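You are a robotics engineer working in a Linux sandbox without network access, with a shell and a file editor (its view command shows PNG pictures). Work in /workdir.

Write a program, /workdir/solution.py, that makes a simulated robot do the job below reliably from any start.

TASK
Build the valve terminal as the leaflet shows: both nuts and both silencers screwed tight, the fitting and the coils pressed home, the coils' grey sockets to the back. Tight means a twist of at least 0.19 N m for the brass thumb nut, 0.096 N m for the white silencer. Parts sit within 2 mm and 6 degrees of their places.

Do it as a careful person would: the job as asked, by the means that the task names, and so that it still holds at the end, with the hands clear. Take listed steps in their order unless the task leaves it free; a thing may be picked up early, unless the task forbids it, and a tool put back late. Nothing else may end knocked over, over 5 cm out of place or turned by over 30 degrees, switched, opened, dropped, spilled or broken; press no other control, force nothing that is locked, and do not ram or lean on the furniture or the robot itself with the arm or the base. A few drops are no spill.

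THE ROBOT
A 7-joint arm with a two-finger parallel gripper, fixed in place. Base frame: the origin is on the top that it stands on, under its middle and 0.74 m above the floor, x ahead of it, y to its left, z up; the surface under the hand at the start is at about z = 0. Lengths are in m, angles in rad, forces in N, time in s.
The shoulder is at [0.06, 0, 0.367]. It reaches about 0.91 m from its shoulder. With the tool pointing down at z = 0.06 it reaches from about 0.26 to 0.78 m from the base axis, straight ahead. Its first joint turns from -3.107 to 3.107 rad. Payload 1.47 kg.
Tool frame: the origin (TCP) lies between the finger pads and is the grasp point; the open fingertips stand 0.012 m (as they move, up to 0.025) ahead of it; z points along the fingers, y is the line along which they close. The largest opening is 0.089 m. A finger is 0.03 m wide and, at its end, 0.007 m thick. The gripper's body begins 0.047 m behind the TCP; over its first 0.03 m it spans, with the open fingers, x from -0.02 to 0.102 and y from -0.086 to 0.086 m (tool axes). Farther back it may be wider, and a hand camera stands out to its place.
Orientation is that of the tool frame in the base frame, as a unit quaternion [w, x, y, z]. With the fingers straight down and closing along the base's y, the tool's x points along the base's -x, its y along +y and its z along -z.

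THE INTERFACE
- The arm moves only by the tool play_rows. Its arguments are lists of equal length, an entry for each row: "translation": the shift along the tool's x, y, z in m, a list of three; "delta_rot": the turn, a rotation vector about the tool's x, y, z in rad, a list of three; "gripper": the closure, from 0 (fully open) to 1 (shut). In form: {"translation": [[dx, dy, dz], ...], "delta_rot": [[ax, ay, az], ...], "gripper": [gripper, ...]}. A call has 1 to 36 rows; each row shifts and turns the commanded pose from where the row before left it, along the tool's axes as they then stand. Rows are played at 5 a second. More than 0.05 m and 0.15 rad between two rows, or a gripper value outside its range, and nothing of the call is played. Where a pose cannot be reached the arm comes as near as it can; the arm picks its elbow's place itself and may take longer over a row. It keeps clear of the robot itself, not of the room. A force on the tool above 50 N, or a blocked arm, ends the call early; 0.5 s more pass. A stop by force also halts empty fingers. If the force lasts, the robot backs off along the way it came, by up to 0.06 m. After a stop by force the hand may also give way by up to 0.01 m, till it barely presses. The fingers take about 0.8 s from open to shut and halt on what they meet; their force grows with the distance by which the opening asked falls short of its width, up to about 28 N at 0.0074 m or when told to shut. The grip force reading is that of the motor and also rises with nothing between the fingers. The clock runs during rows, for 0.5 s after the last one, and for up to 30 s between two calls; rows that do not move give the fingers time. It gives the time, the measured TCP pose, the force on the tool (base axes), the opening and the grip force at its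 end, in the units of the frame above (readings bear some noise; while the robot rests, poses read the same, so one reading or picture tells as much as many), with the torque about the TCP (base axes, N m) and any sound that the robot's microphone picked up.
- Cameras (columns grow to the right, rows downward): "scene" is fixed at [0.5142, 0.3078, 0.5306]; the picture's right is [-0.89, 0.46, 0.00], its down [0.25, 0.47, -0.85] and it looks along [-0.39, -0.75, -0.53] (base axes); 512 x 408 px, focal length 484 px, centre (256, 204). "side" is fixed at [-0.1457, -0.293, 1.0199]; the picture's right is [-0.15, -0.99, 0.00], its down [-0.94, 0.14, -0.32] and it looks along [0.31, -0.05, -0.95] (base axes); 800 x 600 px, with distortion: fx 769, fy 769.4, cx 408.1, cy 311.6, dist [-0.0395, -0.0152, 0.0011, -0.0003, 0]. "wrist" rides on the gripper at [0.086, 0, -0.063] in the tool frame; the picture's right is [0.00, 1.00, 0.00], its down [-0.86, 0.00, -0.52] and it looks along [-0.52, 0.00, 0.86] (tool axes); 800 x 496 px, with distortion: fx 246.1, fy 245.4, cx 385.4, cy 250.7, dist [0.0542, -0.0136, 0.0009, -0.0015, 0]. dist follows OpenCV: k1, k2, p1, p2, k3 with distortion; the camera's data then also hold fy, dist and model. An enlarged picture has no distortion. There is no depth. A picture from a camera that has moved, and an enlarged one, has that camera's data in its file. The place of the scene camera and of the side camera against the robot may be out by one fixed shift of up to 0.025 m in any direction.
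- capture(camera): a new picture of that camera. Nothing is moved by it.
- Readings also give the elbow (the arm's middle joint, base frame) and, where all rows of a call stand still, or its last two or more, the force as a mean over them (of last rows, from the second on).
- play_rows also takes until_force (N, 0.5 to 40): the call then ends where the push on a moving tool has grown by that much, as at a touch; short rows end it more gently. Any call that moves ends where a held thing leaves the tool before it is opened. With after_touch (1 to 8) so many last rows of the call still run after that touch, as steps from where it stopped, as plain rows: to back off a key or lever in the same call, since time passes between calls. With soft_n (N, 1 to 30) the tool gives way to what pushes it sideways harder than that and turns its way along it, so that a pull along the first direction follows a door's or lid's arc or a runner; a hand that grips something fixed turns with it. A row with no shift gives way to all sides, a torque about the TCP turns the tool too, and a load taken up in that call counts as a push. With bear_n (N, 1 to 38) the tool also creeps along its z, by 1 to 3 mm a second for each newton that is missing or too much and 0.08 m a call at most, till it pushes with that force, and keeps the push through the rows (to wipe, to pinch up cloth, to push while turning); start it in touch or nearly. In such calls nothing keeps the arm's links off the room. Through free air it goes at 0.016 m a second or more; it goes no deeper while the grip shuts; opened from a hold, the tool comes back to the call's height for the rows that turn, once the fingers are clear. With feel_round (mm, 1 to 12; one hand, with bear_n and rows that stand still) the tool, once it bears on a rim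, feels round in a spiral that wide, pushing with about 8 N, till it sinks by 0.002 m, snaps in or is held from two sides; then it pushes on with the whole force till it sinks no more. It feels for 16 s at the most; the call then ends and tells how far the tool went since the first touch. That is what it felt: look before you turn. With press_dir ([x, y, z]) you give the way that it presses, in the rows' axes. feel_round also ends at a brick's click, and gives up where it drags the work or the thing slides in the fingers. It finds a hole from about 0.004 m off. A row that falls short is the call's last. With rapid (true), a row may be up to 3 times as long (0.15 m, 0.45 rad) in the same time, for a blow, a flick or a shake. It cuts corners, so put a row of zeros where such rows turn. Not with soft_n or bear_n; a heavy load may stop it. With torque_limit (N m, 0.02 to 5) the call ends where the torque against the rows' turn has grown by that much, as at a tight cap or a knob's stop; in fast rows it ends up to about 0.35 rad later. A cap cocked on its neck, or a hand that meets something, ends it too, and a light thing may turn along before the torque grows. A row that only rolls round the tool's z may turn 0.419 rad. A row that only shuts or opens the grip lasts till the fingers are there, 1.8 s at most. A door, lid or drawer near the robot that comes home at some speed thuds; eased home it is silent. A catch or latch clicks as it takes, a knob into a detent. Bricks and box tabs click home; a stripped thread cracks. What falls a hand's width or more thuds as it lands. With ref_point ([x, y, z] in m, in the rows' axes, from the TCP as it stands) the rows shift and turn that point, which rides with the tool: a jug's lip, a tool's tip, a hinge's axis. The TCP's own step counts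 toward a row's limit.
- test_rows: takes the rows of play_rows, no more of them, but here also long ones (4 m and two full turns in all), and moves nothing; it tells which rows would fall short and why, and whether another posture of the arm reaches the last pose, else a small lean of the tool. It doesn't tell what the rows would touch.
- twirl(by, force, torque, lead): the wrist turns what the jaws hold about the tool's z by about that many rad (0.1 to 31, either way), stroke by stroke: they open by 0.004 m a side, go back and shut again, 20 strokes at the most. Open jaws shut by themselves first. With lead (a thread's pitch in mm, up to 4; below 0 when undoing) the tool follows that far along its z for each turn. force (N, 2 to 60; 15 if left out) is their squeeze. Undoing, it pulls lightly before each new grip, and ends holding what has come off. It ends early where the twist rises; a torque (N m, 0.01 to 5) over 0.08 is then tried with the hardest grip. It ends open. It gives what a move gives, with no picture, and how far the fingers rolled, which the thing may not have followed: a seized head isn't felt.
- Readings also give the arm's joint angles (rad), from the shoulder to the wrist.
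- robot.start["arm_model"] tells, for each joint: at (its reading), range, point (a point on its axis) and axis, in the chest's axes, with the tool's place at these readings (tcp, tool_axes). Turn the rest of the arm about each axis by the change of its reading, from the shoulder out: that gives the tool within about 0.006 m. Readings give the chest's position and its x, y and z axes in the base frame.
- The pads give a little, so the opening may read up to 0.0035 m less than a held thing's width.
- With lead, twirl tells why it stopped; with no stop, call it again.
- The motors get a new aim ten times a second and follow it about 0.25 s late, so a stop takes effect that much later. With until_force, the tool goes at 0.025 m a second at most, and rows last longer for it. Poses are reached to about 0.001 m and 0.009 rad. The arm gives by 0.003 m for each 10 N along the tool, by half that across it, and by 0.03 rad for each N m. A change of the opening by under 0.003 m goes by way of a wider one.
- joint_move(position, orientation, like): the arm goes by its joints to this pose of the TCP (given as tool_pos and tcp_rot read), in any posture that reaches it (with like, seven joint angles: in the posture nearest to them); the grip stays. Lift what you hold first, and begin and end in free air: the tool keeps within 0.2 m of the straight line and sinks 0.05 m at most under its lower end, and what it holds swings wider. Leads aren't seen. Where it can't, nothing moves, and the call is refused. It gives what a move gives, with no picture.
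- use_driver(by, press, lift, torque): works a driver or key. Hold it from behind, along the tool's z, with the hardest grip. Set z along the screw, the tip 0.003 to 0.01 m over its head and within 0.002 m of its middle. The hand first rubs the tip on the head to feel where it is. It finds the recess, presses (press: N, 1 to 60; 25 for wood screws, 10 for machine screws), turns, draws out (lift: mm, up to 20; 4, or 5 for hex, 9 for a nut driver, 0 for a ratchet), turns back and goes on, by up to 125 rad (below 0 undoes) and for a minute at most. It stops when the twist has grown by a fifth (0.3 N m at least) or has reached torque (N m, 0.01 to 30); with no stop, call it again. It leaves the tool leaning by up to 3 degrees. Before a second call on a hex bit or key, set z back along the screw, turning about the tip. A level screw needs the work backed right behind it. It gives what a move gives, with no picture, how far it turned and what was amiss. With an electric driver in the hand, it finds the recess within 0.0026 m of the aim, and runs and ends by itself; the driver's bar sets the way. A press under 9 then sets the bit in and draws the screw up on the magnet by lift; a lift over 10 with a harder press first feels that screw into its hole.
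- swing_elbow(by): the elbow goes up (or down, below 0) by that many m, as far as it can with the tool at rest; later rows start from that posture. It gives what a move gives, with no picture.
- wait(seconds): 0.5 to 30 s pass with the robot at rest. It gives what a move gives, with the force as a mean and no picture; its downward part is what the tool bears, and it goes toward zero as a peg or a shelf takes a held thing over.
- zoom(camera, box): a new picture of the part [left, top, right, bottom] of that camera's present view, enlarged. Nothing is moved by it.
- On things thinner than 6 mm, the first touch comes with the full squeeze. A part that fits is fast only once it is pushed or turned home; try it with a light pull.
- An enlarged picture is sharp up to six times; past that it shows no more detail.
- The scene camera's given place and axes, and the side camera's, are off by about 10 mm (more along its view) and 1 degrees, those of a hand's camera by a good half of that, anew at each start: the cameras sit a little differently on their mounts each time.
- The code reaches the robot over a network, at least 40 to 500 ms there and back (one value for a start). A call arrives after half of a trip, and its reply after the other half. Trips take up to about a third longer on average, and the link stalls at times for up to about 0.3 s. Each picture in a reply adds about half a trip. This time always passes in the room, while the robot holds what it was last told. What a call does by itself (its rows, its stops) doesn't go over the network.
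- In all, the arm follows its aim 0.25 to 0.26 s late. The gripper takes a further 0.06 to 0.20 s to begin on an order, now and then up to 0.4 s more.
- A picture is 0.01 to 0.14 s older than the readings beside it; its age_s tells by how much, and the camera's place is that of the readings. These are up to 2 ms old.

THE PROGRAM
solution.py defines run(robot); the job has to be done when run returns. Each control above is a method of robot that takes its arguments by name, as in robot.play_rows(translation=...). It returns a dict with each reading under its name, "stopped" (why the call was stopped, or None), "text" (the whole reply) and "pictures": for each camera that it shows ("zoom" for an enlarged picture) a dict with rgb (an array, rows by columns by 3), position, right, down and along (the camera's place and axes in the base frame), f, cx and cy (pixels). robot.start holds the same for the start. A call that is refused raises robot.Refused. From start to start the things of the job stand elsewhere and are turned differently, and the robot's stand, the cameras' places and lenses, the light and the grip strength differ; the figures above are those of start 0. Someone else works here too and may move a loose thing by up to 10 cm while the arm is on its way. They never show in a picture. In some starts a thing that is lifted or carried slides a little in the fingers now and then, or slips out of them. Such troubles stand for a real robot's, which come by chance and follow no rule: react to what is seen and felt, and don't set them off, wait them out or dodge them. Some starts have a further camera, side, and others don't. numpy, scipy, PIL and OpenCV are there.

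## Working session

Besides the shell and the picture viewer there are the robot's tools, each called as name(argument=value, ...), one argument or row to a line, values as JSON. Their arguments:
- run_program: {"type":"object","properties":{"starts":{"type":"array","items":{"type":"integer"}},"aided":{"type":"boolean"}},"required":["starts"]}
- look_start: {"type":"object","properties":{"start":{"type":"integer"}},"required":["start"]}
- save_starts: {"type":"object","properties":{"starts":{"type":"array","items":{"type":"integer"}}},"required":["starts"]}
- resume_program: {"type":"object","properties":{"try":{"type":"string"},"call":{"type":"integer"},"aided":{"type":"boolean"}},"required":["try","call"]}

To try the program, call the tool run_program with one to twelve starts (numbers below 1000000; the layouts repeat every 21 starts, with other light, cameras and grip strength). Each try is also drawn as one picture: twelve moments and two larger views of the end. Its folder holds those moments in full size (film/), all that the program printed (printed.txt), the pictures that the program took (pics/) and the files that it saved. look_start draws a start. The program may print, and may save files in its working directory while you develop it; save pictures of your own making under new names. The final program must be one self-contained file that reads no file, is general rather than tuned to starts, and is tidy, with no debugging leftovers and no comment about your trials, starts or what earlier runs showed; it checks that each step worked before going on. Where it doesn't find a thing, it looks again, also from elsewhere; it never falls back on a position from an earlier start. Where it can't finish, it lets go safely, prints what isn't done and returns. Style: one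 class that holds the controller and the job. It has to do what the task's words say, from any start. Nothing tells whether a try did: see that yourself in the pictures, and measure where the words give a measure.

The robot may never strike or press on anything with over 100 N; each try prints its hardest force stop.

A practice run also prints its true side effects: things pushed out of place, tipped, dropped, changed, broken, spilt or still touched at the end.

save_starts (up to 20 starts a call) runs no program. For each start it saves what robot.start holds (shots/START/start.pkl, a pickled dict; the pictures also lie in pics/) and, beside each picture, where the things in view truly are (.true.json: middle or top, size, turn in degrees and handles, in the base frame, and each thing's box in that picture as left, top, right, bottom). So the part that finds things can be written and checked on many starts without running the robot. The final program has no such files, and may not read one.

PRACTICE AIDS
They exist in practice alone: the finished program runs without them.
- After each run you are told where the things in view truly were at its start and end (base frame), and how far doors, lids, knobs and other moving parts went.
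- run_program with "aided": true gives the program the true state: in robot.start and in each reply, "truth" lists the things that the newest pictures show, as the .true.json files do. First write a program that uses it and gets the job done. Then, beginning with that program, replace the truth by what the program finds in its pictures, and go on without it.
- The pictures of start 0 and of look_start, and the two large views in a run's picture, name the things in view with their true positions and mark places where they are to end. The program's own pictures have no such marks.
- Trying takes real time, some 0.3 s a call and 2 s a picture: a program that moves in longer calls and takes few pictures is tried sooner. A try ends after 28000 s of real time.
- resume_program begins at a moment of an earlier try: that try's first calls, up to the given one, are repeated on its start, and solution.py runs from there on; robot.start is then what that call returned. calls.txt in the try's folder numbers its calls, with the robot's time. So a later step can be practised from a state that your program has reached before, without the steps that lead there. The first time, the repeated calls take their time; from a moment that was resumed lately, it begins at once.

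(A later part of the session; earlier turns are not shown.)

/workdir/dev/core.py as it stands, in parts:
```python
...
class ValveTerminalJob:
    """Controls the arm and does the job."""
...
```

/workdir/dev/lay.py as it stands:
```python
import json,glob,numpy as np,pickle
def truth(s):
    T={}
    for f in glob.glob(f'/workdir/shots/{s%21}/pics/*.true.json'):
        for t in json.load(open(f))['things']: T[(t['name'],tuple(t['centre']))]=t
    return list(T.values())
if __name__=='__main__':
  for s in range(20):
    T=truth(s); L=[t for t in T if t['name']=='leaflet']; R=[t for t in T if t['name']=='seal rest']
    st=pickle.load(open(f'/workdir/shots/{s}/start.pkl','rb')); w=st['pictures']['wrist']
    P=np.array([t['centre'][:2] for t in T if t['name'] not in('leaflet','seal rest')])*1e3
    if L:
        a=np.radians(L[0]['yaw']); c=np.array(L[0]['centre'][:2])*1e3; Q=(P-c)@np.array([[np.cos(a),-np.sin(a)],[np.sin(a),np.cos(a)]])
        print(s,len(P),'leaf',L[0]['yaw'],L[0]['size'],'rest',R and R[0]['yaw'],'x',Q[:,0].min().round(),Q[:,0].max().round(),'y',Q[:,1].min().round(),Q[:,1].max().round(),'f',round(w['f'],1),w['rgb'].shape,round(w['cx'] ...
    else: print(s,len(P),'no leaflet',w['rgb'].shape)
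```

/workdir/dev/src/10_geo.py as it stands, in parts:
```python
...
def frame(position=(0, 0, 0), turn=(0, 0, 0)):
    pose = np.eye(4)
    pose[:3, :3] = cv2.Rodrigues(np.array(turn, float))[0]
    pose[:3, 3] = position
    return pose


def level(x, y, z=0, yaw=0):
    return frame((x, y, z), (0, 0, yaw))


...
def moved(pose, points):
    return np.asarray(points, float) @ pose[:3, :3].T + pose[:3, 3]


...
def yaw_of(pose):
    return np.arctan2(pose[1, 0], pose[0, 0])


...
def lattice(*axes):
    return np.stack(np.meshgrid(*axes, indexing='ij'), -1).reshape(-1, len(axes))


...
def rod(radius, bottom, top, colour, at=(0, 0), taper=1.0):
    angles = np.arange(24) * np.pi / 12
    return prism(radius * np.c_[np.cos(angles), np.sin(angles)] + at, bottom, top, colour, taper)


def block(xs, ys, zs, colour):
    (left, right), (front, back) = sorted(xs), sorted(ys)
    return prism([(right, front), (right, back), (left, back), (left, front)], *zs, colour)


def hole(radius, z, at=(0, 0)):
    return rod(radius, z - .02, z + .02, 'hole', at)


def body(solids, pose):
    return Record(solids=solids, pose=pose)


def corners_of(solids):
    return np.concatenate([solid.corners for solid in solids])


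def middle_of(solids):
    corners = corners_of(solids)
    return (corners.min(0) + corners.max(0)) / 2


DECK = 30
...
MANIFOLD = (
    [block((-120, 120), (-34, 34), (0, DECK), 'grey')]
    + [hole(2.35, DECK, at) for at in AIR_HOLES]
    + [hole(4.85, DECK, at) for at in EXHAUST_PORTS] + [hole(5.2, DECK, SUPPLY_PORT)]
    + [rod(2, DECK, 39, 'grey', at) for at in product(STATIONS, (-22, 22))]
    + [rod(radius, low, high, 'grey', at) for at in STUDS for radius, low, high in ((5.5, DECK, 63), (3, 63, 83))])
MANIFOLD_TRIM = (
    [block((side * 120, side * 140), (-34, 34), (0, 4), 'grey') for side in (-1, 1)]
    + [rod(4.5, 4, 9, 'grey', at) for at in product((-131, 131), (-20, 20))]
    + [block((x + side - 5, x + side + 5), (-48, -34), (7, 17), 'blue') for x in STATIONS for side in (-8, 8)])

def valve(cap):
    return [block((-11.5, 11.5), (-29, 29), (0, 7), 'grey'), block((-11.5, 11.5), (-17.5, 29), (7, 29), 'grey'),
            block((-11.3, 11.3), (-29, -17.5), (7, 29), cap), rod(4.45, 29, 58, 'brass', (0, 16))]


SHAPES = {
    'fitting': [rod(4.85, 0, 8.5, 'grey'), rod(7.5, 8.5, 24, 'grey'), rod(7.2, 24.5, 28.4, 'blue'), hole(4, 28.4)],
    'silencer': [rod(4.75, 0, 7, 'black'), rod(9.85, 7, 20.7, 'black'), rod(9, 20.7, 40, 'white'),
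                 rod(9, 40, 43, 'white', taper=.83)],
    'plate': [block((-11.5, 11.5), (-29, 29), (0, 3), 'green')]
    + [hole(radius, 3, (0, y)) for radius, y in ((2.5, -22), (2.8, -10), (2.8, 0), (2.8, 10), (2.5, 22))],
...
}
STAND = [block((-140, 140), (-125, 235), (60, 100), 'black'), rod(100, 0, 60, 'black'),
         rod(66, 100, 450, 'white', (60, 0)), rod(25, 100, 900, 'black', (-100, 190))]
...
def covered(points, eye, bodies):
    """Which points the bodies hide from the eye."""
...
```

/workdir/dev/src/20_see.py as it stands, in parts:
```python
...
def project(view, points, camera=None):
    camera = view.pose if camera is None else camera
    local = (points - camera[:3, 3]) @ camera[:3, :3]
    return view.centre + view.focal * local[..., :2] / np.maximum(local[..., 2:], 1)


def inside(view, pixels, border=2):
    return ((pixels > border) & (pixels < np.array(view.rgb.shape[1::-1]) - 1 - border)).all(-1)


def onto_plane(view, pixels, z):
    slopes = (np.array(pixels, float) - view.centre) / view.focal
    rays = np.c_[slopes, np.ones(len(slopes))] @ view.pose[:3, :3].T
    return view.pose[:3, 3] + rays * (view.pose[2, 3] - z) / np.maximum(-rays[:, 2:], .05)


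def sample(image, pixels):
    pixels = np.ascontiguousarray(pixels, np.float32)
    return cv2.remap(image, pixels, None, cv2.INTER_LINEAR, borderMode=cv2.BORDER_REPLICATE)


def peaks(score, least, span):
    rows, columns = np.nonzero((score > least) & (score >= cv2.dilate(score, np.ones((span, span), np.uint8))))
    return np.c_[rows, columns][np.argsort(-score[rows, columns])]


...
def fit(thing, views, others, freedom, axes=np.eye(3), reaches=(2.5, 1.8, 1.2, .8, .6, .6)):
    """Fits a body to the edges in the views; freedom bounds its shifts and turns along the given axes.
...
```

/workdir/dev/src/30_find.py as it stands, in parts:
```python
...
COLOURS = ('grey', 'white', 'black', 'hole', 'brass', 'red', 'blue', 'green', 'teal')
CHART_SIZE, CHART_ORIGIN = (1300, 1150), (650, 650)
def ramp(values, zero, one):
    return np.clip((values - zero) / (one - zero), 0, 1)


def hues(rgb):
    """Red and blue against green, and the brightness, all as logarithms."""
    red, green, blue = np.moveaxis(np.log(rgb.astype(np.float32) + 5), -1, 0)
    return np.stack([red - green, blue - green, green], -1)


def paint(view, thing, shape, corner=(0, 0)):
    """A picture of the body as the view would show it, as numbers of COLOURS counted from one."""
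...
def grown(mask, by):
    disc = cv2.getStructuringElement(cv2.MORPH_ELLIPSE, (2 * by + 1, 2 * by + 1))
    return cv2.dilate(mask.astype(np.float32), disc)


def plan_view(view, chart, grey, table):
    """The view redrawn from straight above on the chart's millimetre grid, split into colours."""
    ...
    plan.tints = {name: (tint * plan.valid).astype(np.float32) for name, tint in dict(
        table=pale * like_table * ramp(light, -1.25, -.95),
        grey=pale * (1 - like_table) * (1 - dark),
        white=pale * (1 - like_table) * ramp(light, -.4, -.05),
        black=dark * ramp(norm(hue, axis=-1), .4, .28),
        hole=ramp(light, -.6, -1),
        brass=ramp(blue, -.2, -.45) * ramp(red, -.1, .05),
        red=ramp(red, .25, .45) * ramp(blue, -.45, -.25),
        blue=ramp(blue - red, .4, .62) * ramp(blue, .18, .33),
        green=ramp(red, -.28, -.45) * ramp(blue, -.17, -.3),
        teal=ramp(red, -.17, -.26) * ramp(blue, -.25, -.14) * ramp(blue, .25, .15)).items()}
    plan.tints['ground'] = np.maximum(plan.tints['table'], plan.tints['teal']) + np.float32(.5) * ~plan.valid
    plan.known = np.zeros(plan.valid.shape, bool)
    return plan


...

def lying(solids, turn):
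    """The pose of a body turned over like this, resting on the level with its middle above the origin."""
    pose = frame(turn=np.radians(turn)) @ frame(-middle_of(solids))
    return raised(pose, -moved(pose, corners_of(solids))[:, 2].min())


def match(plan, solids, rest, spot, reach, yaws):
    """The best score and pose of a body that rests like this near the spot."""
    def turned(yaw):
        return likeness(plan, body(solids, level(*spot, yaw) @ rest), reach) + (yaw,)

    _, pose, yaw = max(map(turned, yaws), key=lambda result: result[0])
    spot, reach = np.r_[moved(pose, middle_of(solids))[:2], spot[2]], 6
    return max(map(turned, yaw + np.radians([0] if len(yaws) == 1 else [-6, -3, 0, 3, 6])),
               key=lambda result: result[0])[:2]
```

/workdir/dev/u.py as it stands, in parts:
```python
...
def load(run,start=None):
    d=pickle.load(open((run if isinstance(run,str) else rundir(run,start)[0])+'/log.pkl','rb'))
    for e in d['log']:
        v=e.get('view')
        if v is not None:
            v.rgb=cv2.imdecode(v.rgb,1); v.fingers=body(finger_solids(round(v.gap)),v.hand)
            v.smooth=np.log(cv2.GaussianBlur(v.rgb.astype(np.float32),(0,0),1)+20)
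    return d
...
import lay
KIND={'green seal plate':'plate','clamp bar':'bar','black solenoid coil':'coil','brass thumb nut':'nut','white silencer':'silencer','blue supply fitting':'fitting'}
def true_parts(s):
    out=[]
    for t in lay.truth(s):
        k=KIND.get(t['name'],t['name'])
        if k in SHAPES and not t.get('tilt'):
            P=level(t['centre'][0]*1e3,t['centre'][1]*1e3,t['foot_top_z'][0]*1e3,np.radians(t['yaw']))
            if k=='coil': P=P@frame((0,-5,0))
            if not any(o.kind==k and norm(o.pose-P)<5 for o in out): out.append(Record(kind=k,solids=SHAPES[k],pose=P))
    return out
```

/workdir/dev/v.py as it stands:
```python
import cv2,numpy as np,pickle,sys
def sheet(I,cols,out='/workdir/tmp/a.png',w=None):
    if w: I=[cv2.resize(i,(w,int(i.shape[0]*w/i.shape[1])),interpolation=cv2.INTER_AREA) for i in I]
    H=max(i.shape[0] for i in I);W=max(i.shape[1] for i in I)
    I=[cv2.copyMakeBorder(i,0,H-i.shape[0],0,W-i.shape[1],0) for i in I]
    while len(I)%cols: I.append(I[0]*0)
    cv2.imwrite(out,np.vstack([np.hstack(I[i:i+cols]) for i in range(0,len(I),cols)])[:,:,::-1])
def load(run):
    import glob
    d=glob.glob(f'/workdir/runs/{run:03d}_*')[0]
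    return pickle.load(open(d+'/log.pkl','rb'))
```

View /workdir/tmp/a.png

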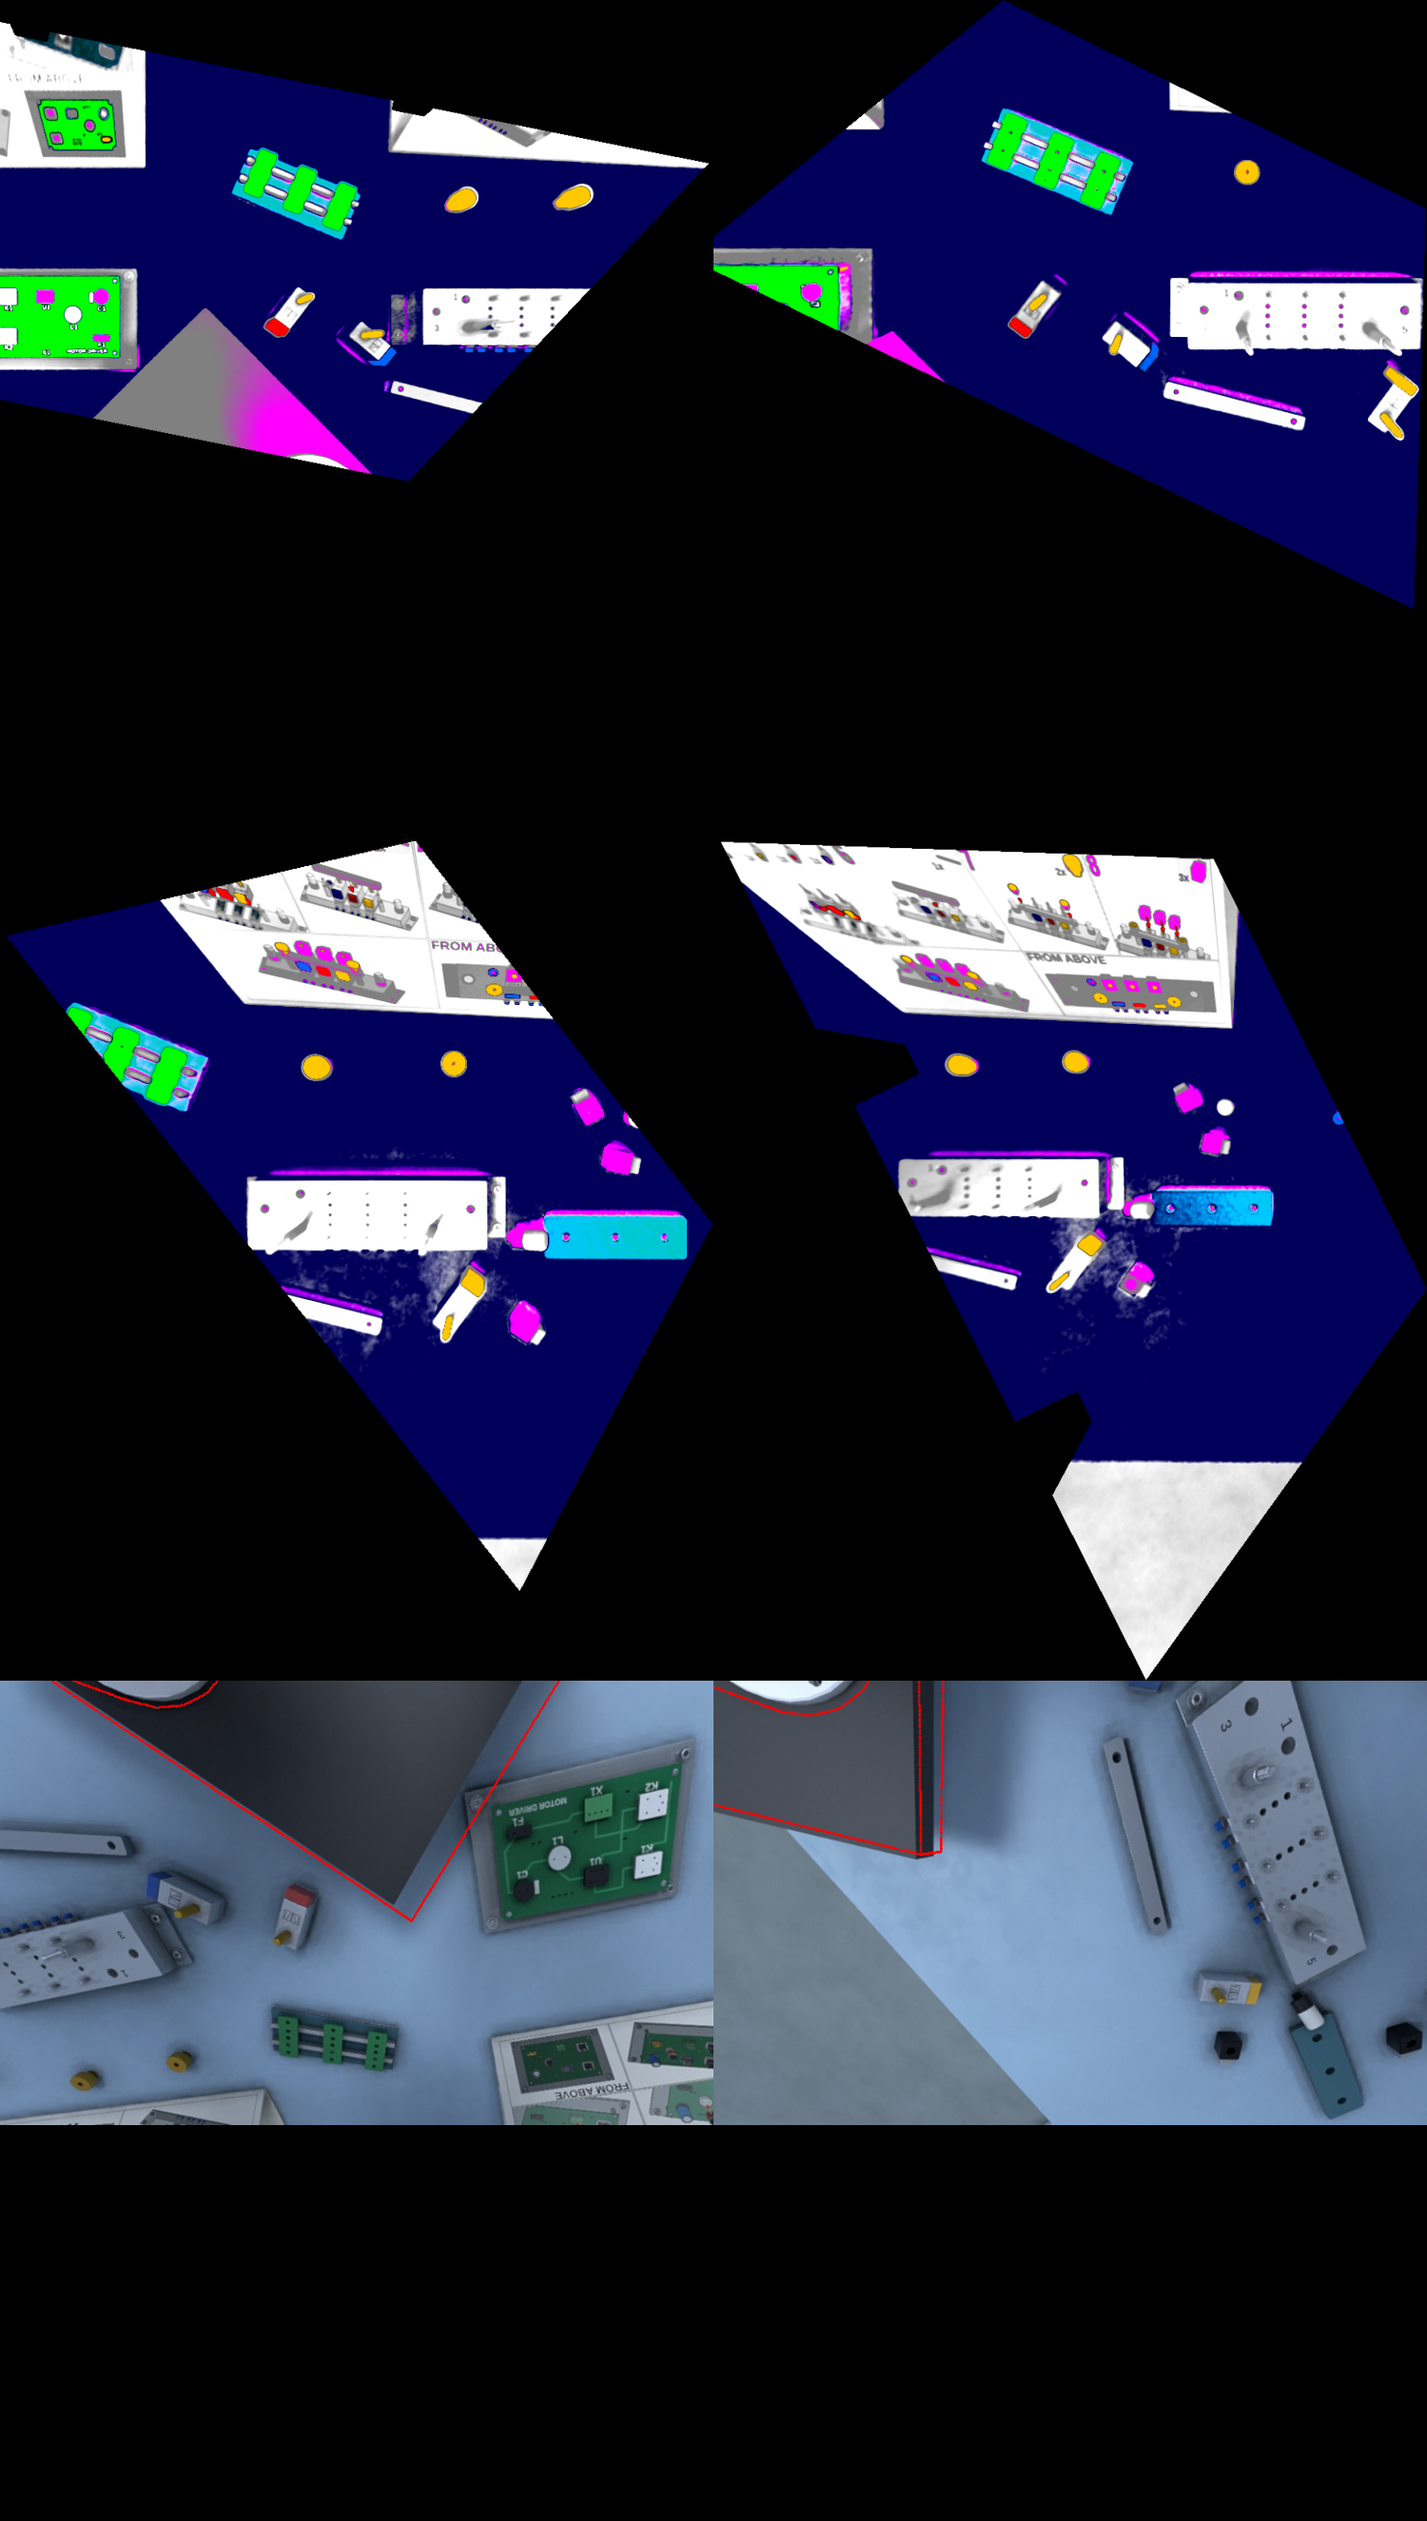

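```bash
cd /workdir; python3 - <<'E'
p='/workdir/dev/src/10_geo.py'; s=open(p).read()
s=s.replace("(-125, 235), (60, 100)","(-127, 228), (70, 100)").replace("rod(100, 0, 60, 'black')","rod(100, 0, 70, 'black')")
a=s.index('SHAPES = {'); b=s.index('STAND =')
s=s[:a]+'''def pinch(axis, width, point, bites):
    """A way to hold a part: the closing axis, the width, the point between the pads and how far the tips pass it."""
    return Record(axis=axis, width=width, point=np.array(point, float), bites=bites)


def kind(count, solids, mark, period, pinches=(), tumbles=(), entry=0):
    """mark is a telling patch (colour, size, height), period the turn after which the part looks the same
    (0 for round ones), tumbles the other ways it can lie and entry its foot's height as it meets its seat."""
    return Record(count=count, solids=solids, mark=mark, period=np.radians(period), pinches=pinches,
                  tumbles=tumbles, entry=entry)


ON_SIDE, ON_OTHER_SIDE, ON_FRONT, ON_BACK, ON_HEAD = (0, 90, 0), (0, -90, 0), (90, 0, 0), (-90, 0, 0), (0, 180, 0)


def valve(cap):
    solids = [block((-11.5, 11.5), (-29, 29), (0, 7), 'grey'), block((-11.5, 11.5), (-17.5, 29), (7, 29), 'grey'),
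              block((-11.3, 11.3), (-29, -17.5), (7, 29), cap), rod(4.45, 29, 58, 'brass', (0, 16))]
    pinches = [pinch(1, 58, (0, 0, 18), (6,)), pinch(0, 23, (0, 0, 22), (6,))]
    return kind(1, solids, (cap, 11, 25), 360, pinches, (ON_SIDE, ON_OTHER_SIDE, ON_FRONT, ON_BACK), 39)


KINDS = {
    'holder': kind(1, [block((-75, 75), (-22, 22), (0, 14), 'teal')], ('teal', 36, 14), 180),
    'rest': kind(1, [block((-78, 78), (-32, 32), (0, 6), 'teal')]
                 + [block((-76, 76), (y - 3, y + 3), (6, 16), 'grey') for y in (-12, 12)], ('teal', 40, 10), 180),
    'plate': kind(3, [block((-11.5, 11.5), (-29, 29), (0, 3), 'green')]
                  + [hole(2.5 if abs(y) > 10 else 2.8, 3, (0, y)) for y in (-22, -10, 0, 10, 22)],
                  ('green', 24, 15), 180, [pinch(1, 58, (0, 0, 1.5), (2.5,)), pinch(0, 23, (0, 0, 1.5), (2.5,))], (), 39),
    'blue valve': valve('blue'),
    'red valve': valve('red'),
    'yellow valve': valve('brass'),
    'nut': kind(2, [rod(7.4, 0, 9.2, 'brass'), rod(12.35, 9.2, 21, 'brass'), hole(3.5, 21), hole(3.5, 0, up=False)],
                ('brass', 18, 18), 0, [pinch(1, 24.7, (0, 0, 15), (5,))], (ON_SIDE, ON_HEAD), 83),
    'fitting': kind(1, [rod(4.85, 0, 8.8, 'grey'), rod(7.5, 8.8, 24, 'grey'), rod(7.2, 24.5, 28.4, 'blue'), hole(4, 28.4)],
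                    ('blue', 7, 25), 0, [pinch(1, 15, (0, 0, 18), (5,))], (ON_SIDE, ON_HEAD), DECK),
    'coil': kind(3, [block((-11.3, 11.3), (-11.7, 11.7), (0, 26), 'black'), hole(5, 26),
                     block((-7.9, 7.9), (11.7, 21.9), (5, 21), 'grey')], ('black', 20, 20), 360,
                 [pinch(0, 22.6, (0, 2, 19), (5,)), pinch(1, 33.6, (0, 5.1, 17), (4,))], (ON_SIDE, ON_FRONT), 91),
    'silencer': kind(2, [rod(4.75, 0, 7, 'black'), rod(9.85, 7, 20.7, 'black'), rod(9, 20.7, 40, 'white'),
                         rod(9, 40, 43, 'white', taper=.83)],
                     ('white', 15, 35), 0, [pinch(1, 19.7, (0, 0, 16), (4,))], (ON_SIDE,), DECK),
    'bar': kind(1, [block((-78, 78), (-8, 8), (0, 12), 'grey'), hole(3.6, 12, (-66, 0)), hole(3.6, 12, (66, 0))],
                ('grey', 14, 12), 180, [pinch(1, 16, (x, 0, 7), (4,)) for x in (0, -22, 22, -44, 44)], (), 83),
}
'''+s[b:]
a=s.index("def valve(cap):"); b=s.index("def pinch(")
s=s[:a]+s[b:]
s=s.replace(", hole(3.5, 0, up=False)]","]")
open(p,'w').write(s)

p='/workdir/dev/src/30_find.py'; s=open(p).read()
s=s.replace("ramp(blue, .18, .33)","ramp(blue, .22, .36)").replace("teal=ramp(red, -.17, -.26) * ramp(blue, -.25, -.14) * ramp(blue, .25, .15)","teal=ramp(red, -.17, -.26) * ramp(blue, .36, .26)")
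a=s.index("    plan.tints['ground']"); b=s.index('def lying')
s=s[:a]+'''    plan.ground = np.maximum(plan.tints['table'], plan.tints['teal'] - plan.tints['green']) * plan.valid
    return plan


def explain(plan, known, taken):
    """Counts the known bodies as ground, and keeps the colours of the taken ones from passing for another part's."""
    labels = {id(thing): paint(plan, thing, plan.valid.shape) for thing in known}
    plan.known = grown(sum(labels.values()) > 0, 2) > 0
    taken = np.array([labels[id(thing)] for thing in taken] + [np.zeros(plan.valid.shape, np.uint8)])
    anything = grown(taken.any(0), 1)
    plan.open = {name: np.minimum(plan.tints[name], 1 - .65 * (
        anything if code <= 4 else grown((taken == code).any(0), 3))) for code, name in enumerate(COLOURS, 1)}
    plan.open['ground'] = np.float32(np.where(plan.known, .9, plan.ground + .5 * ~plan.valid))


def seeds(plan, colour, size, z):
    """Places at height z where the plan view has a patch of that colour about that many mm across."""
    by_ground = cv2.blur(plan.open['ground'] * plan.valid, (71, 71))
    kept = []
    for cell in peaks(cv2.GaussianBlur(plan.open[colour], (0, 0), size / 3), .42, size + 1):
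        if by_ground[tuple(cell)] > .2 and all(norm(cell - other) > 1.2 * size for other in kept):
            kept.append(cell)
    return onto_plane(plan, np.array(kept)[:, ::-1], z) if kept else []


def obliqueness(plan, points):
    """How slantwise the plan view sees these points; infinite unless it shows them all."""
    pixels = project(plan, points)
    if not inside(plan, pixels).all() or not plan.valid[tuple(pixels[:, ::-1].astype(int).T)].all():
        return np.inf
    return norm(pixels.mean(0) - plan.centre) / plan.focal


def likeness(plan, thing, reach):
    """How well the colours fit a body that may be shifted by up to reach mm, and its best pose."""
    middle = moved(thing.pose, middle_of(thing.solids))
    pixels = project(plan, moved(thing.pose, corners_of(thing.solids)))
    corner = np.floor(pixels.min(0)).astype(int) - 7
    size = np.ceil(pixels.max(0)).astype(int) + 7 - corner
    labels = paint(plan, thing, size[::-1], corner)
    masks = {COLOURS[code - 1]: labels == code for code in np.unique(labels) if code}
    shares = {name: mask.sum() ** (.3 if name == 'hole' else .4) for name, mask in masks.items()}
    shares = {name: .7 * share / sum(shares.values()) for name, share in shares.items()}
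    masks['ground'], shares['ground'] = grown(labels > 0, 6) > grown(labels > 0, 1), .3
    crop = np.float32(np.c_[np.eye(2), reach - corner])
    scores = sum(cv2.matchTemplate(
        cv2.warpAffine(plan.open[name], crop, (size + 2 * reach).tolist(), flags=cv2.INTER_NEAREST),
        np.float32(mask * shares[name] / mask.sum()), cv2.TM_CCORR) for name, mask in masks.items())
    _, score, _, best = cv2.minMaxLoc(scores)
    shift = onto_plane(plan, [project(plan, middle) + best - reach], middle[2])[0] - middle
    return score, frame(shift) @ thing.pose


'''+s[b:]
s=s[:s.index('def match(')]+'''def match(plan, name, spot, tumble):
    """The best score and pose of a part that lies like this with its telling patch near the spot."""
    solids, period = KINDS[name].solids, KINDS[name].period
    rest = lying(solids, tumble)
    if rest[2, 2] ** 2 < .5:
        period = 2 * np.pi
    length = np.ptp(corners_of(solids), axis=0).max()
    step = min(np.radians(15), 16 / length)

    def best(yaws, spot, reach):
        return max((likeness(plan, body(solids, level(*spot, yaw) @ rest), reach) + (yaw,) for yaw in yaws),
                   key=lambda result: result[0])

    score, pose, yaw = best(np.arange(0, period + 1e-3, step), spot, int(length / 2))
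    if score > .45:
        spot = np.r_[moved(pose, middle_of(solids))[:2], spot[2]]
        score, pose, yaw = best(yaw + step * np.linspace(-.6, .6, 7) if period else [0], spot, 6)
    return score, pose


def freedom_of(name, pose, height=.3):
    """How far a fit may shift and turn a part that lies on something."""
    spin, lean = .1 if KINDS[name].period else 1e-4, .003
    if pose[2, 2] ** 2 < .9:
        spin, lean, height = .15, .15, max(height, 3)
    return 4, 4, height, lean, lean, spin
'''
open(p,'w').write(s)
E
cat > dev/src/50_world.py <<'E'

    # What is where

    def parts(self, name):
        return [part for part in self.loose + self.mounted if part.name == name]

    def things(self, *but):
        return [thing for thing in [self.manifold, self.stand] + self.loose + self.mounted
                if not any(thing is other for other in but)]

    def take_in(self, views, thorough=False):
        """Brings the list of loose parts and the chart of the table up to date with these views."""
        plans = [plan_view(view, self.chart, self.grey, self.table) for view in views]
        for plan in plans:
            explain(plan, self.things(), [])
        self.loose = [part for part in self.loose if self.still_there(part, plans)]
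        self.search(plans, on_top=False)
        if thorough:
            self.search(plans, on_top=True)
        free, shown = np.zeros((2, *self.clutter.shape), bool)
        for plan in plans:
            explain(plan, self.things(), [])
            shown[plan.window] |= plan.valid & ~plan.known
            free[plan.window] |= (plan.ground > .3) & ~plan.known
            self.clutter[plan.window][plan.known & plan.valid] = False
        self.clutter[shown] = ~free[shown]

    def still_there(self, part, plans):
        corners = moved(part.pose, corners_of(part.solids))
        plan = min(plans, key=lambda plan: obliqueness(plan, corners))
        if obliqueness(plan, corners) > .8 or covered(corners, plan.pose[:3, 3], self.things(part)).mean() > .3:
            return True
        score, part.pose = likeness(plan, part, 4)
        self.note('still', part.name, score) if score < .7 else None
        return score > .62

    def floor_at(self, spot):
        """The height of what a part would lie on at this spot."""
        floors = [(self.manifold, DECK)] + [(part, corners_of(part.solids)[:, 2].max())
                                            for part in self.parts('rest') + self.parts('holder')]
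        for thing, top in floors:
            if (np.abs(moved(inv(thing.pose), spot))[:2] < thing.solids[0].corners.max(0)[:2]).all():
                return top
        return 0

    def search(self, plans, on_top):
        """Looks for the parts that are missing, on the table or else on and against the manifold."""
        explained = None
        for name, kind in KINDS.items():
            missing = kind.count - len(self.parts(name))
            if not missing or (on_top and not kind.pinches):
                continue
            if explained != len(self.loose):
                explained = len(self.loose)
                for plan in plans:
                    explain(plan, self.things(), self.things(self.manifold) if on_top else self.things())
            found = []
            for plan in plans:
                spots = (moved(self.manifold.pose, lattice(np.arange(-135, 136, 30), (-45, -15, 15, 45), [DECK]))
                         if on_top else seeds(plan, *kind.mark))
                for spot in spots:
                    around = spot + lattice((-28, 28), (-28, 28), [0])
                    slants = sorted(obliqueness(other, around) for other in plans)
                    if obliqueness(plan, around) <= min(1.1, slants[:2][-1] if on_top else slants[0] + .15):
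                        found += self.guess(plan, name, spot, on_top)
            for _, part in sorted(found, key=lambda entry: -entry[0]):
                middle = moved(part.pose, middle_of(part.solids))
                if len(self.parts(name)) < kind.count and all(
                        norm(middle - moved(other.pose, middle_of(other.solids))) > 19 for other in self.parts(name)):
                    self.loose.append(part)
                    self.note('found', name, _, part.pose[:3, 3], part.pose[2, 2])

    def guess(self, plan, name, spot, on_top):
        """Each way that a part could lie at this spot, with its merit by colours and edges."""
        kind, guesses = KINDS[name], []
        for tumble in ((0, 0, 0), *kind.tumbles):
            score, pose = match(plan, name, np.r_[spot[:2], self.floor_at(spot)], tumble)
            if score < .6:
                continue
            pose, support = fit(body(kind.solids, pose), [plan.source], self.things(), freedom_of(name, pose))
            self.note('guess', name, tumble, pose[:3, 3], score, support)
            merit = score + support - (.1 if any(tumble) else 0)
            if merit > (1.25 if on_top else 1.1):
                guesses.append((merit, Record(name=name, solids=kind.solids, pose=pose)))
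            if merit > 1.55:
                break
        return guesses
E
python3 - <<'E'
p='/workdir/dev/u.py'; s=open(p).read()
s=s.replace("k in SHAPES","k in KINDS").replace("SHAPES[k]","KINDS[k].solids").replace("'blue supply fitting':'fitting'","'blue supply fitting':'fitting','seal rest':'rest','fitting holder':'holder'").replace(" and not t.get('tilt')","").replace("Record(kind=k,","Record(kind=k,name=k,tilt=t.get('tilt'),")
s+='''
def offline(d,verbose=False):
    j=ValveTerminalJob.__new__(ValveTerminalJob); M=d['manifold']; j.manifold=body(MANIFOLD+MANIFOLD_TRIM,M); j.stand=body(STAND,np.eye(4)); j.loose=[]; j.mounted=[]
    j.chart=level(*CHART_ORIGIN)@inv(M); j.clutter=np.ones(CHART_SIZE[::-1],bool); j.N=[]
    G=lattice(np.arange(-110,110,4.),np.arange(-28,28,4.),[30])
    j.grey=np.median([np.median(hues(sample(e['view'].rgb,project(e['view'],moved(e['pose'],G))[None]))[0],0) for e in d['log'] if e['tag'][0]=='cal'],0)
    j.V=[e['view'] for e in d['log'] if e['tag'][0]=='scan' and e['view']]
    j.table=np.median(np.concatenate([hues(v.rgb[::8,::8]).reshape(-1,3) for v in j.V]),0)
    j.note=lambda *w,**k:(j.N.append(w),verbose and print(*[round(float(x),2) if isinstance(x,(float,np.floating)) else x for x in w]))
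    return j
def grade(j,s):
    T=true_parts(s); out=[]
    for p in j.loose:
        m=moved(p.pose,middle_of(p.solids)); c=[t for t in T if t.name==p.name]
        if not c: continue
        t=min(c,key=lambda t:norm(t.pose[:2,3]-m[:2])); per=KINDS[p.name].period
        e=norm((m-(t.pose[:3,3] if t.tilt else moved(t.pose,middle_of(t.solids))))[:2]); a=abs(np.degrees((yaw_of(p.pose)-yaw_of(t.pose)+per/2)%per-per/2)) if per else 0; tl=np.degrees(np.arccos(np.clip(p.pose[2,2],-1,1)))
        if e>4 or a>4 or tl>5 or t.tilt: out.append(f'{p.name} e{e:.0f} a{a:.0f} tilt{tl:.0f}/{t.tilt}')
    return out+['MISSING '+k for k in KINDS if len(j.parts(k))<KINDS[k].count]
'''
open(p,'w').write(s)
E
cat > tmp/q.py <<'E'
exec(open('/workdir/dev/u.py').read())
for s in map(int,sys.argv[1:]):
    j=offline(load(16,s)); t=time.time(); j.take_in(j.V,True)
    print(s,round(time.time()-t),grade(j,s),'low',sorted([(round(float(w[2]),2),w[1]) for w in j.N if w[0]=='found'])[:3],flush=True)
E
(python3 tmp/q.py 1 3 4 5 11 & python3 tmp/q.py 12 14 16 19; wait)
```

```text
12 160 ['coil e83 a114 tilt91/0'] low [(1.29, 'silencer'), (1.34, 'fitting'), (1.35, 'nut')]
1 208 ['nut e4 a0 tilt180/0', 'fitting e330 a0 tilt180/0', 'coil e163 a12 tilt94/0', 'MISSING nut'] low [(1.2, 'silencer'), (1.24, 'silencer'), (1.25, 'rest')]
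14 130 ['fitting e304 a0 tilt180/0', 'MISSING silencer'] low [(1.25, 'silencer'), (1.36, 'blue valve'), (1.38, 'rest')]
3 102 ['coil e84 a20 tilt95/0', 'silencer e33 a0 tilt81/0'] low [(1.18, 'coil'), (1.28, 'fitting'), (1.35, 'silencer')]
16 68 [] low [(1.18, 'fitting'), (1.23, 'rest'), (1.41, 'silencer')]
19 98 ['MISSING silencer'] low [(1.19, 'fitting'), (1.33, 'rest'), (1.5, 'plate')]
4 156 ['coil e141 a142 tilt102/0', 'silencer e135 a0 tilt91/0'] low [(1.22, 'fitting'), (1.26, 'silencer'), (1.3, 'red valve')]
Still running in the background as job /tmp/bash_jobs.1000/1cff79be5b73 (pid 2506).
```

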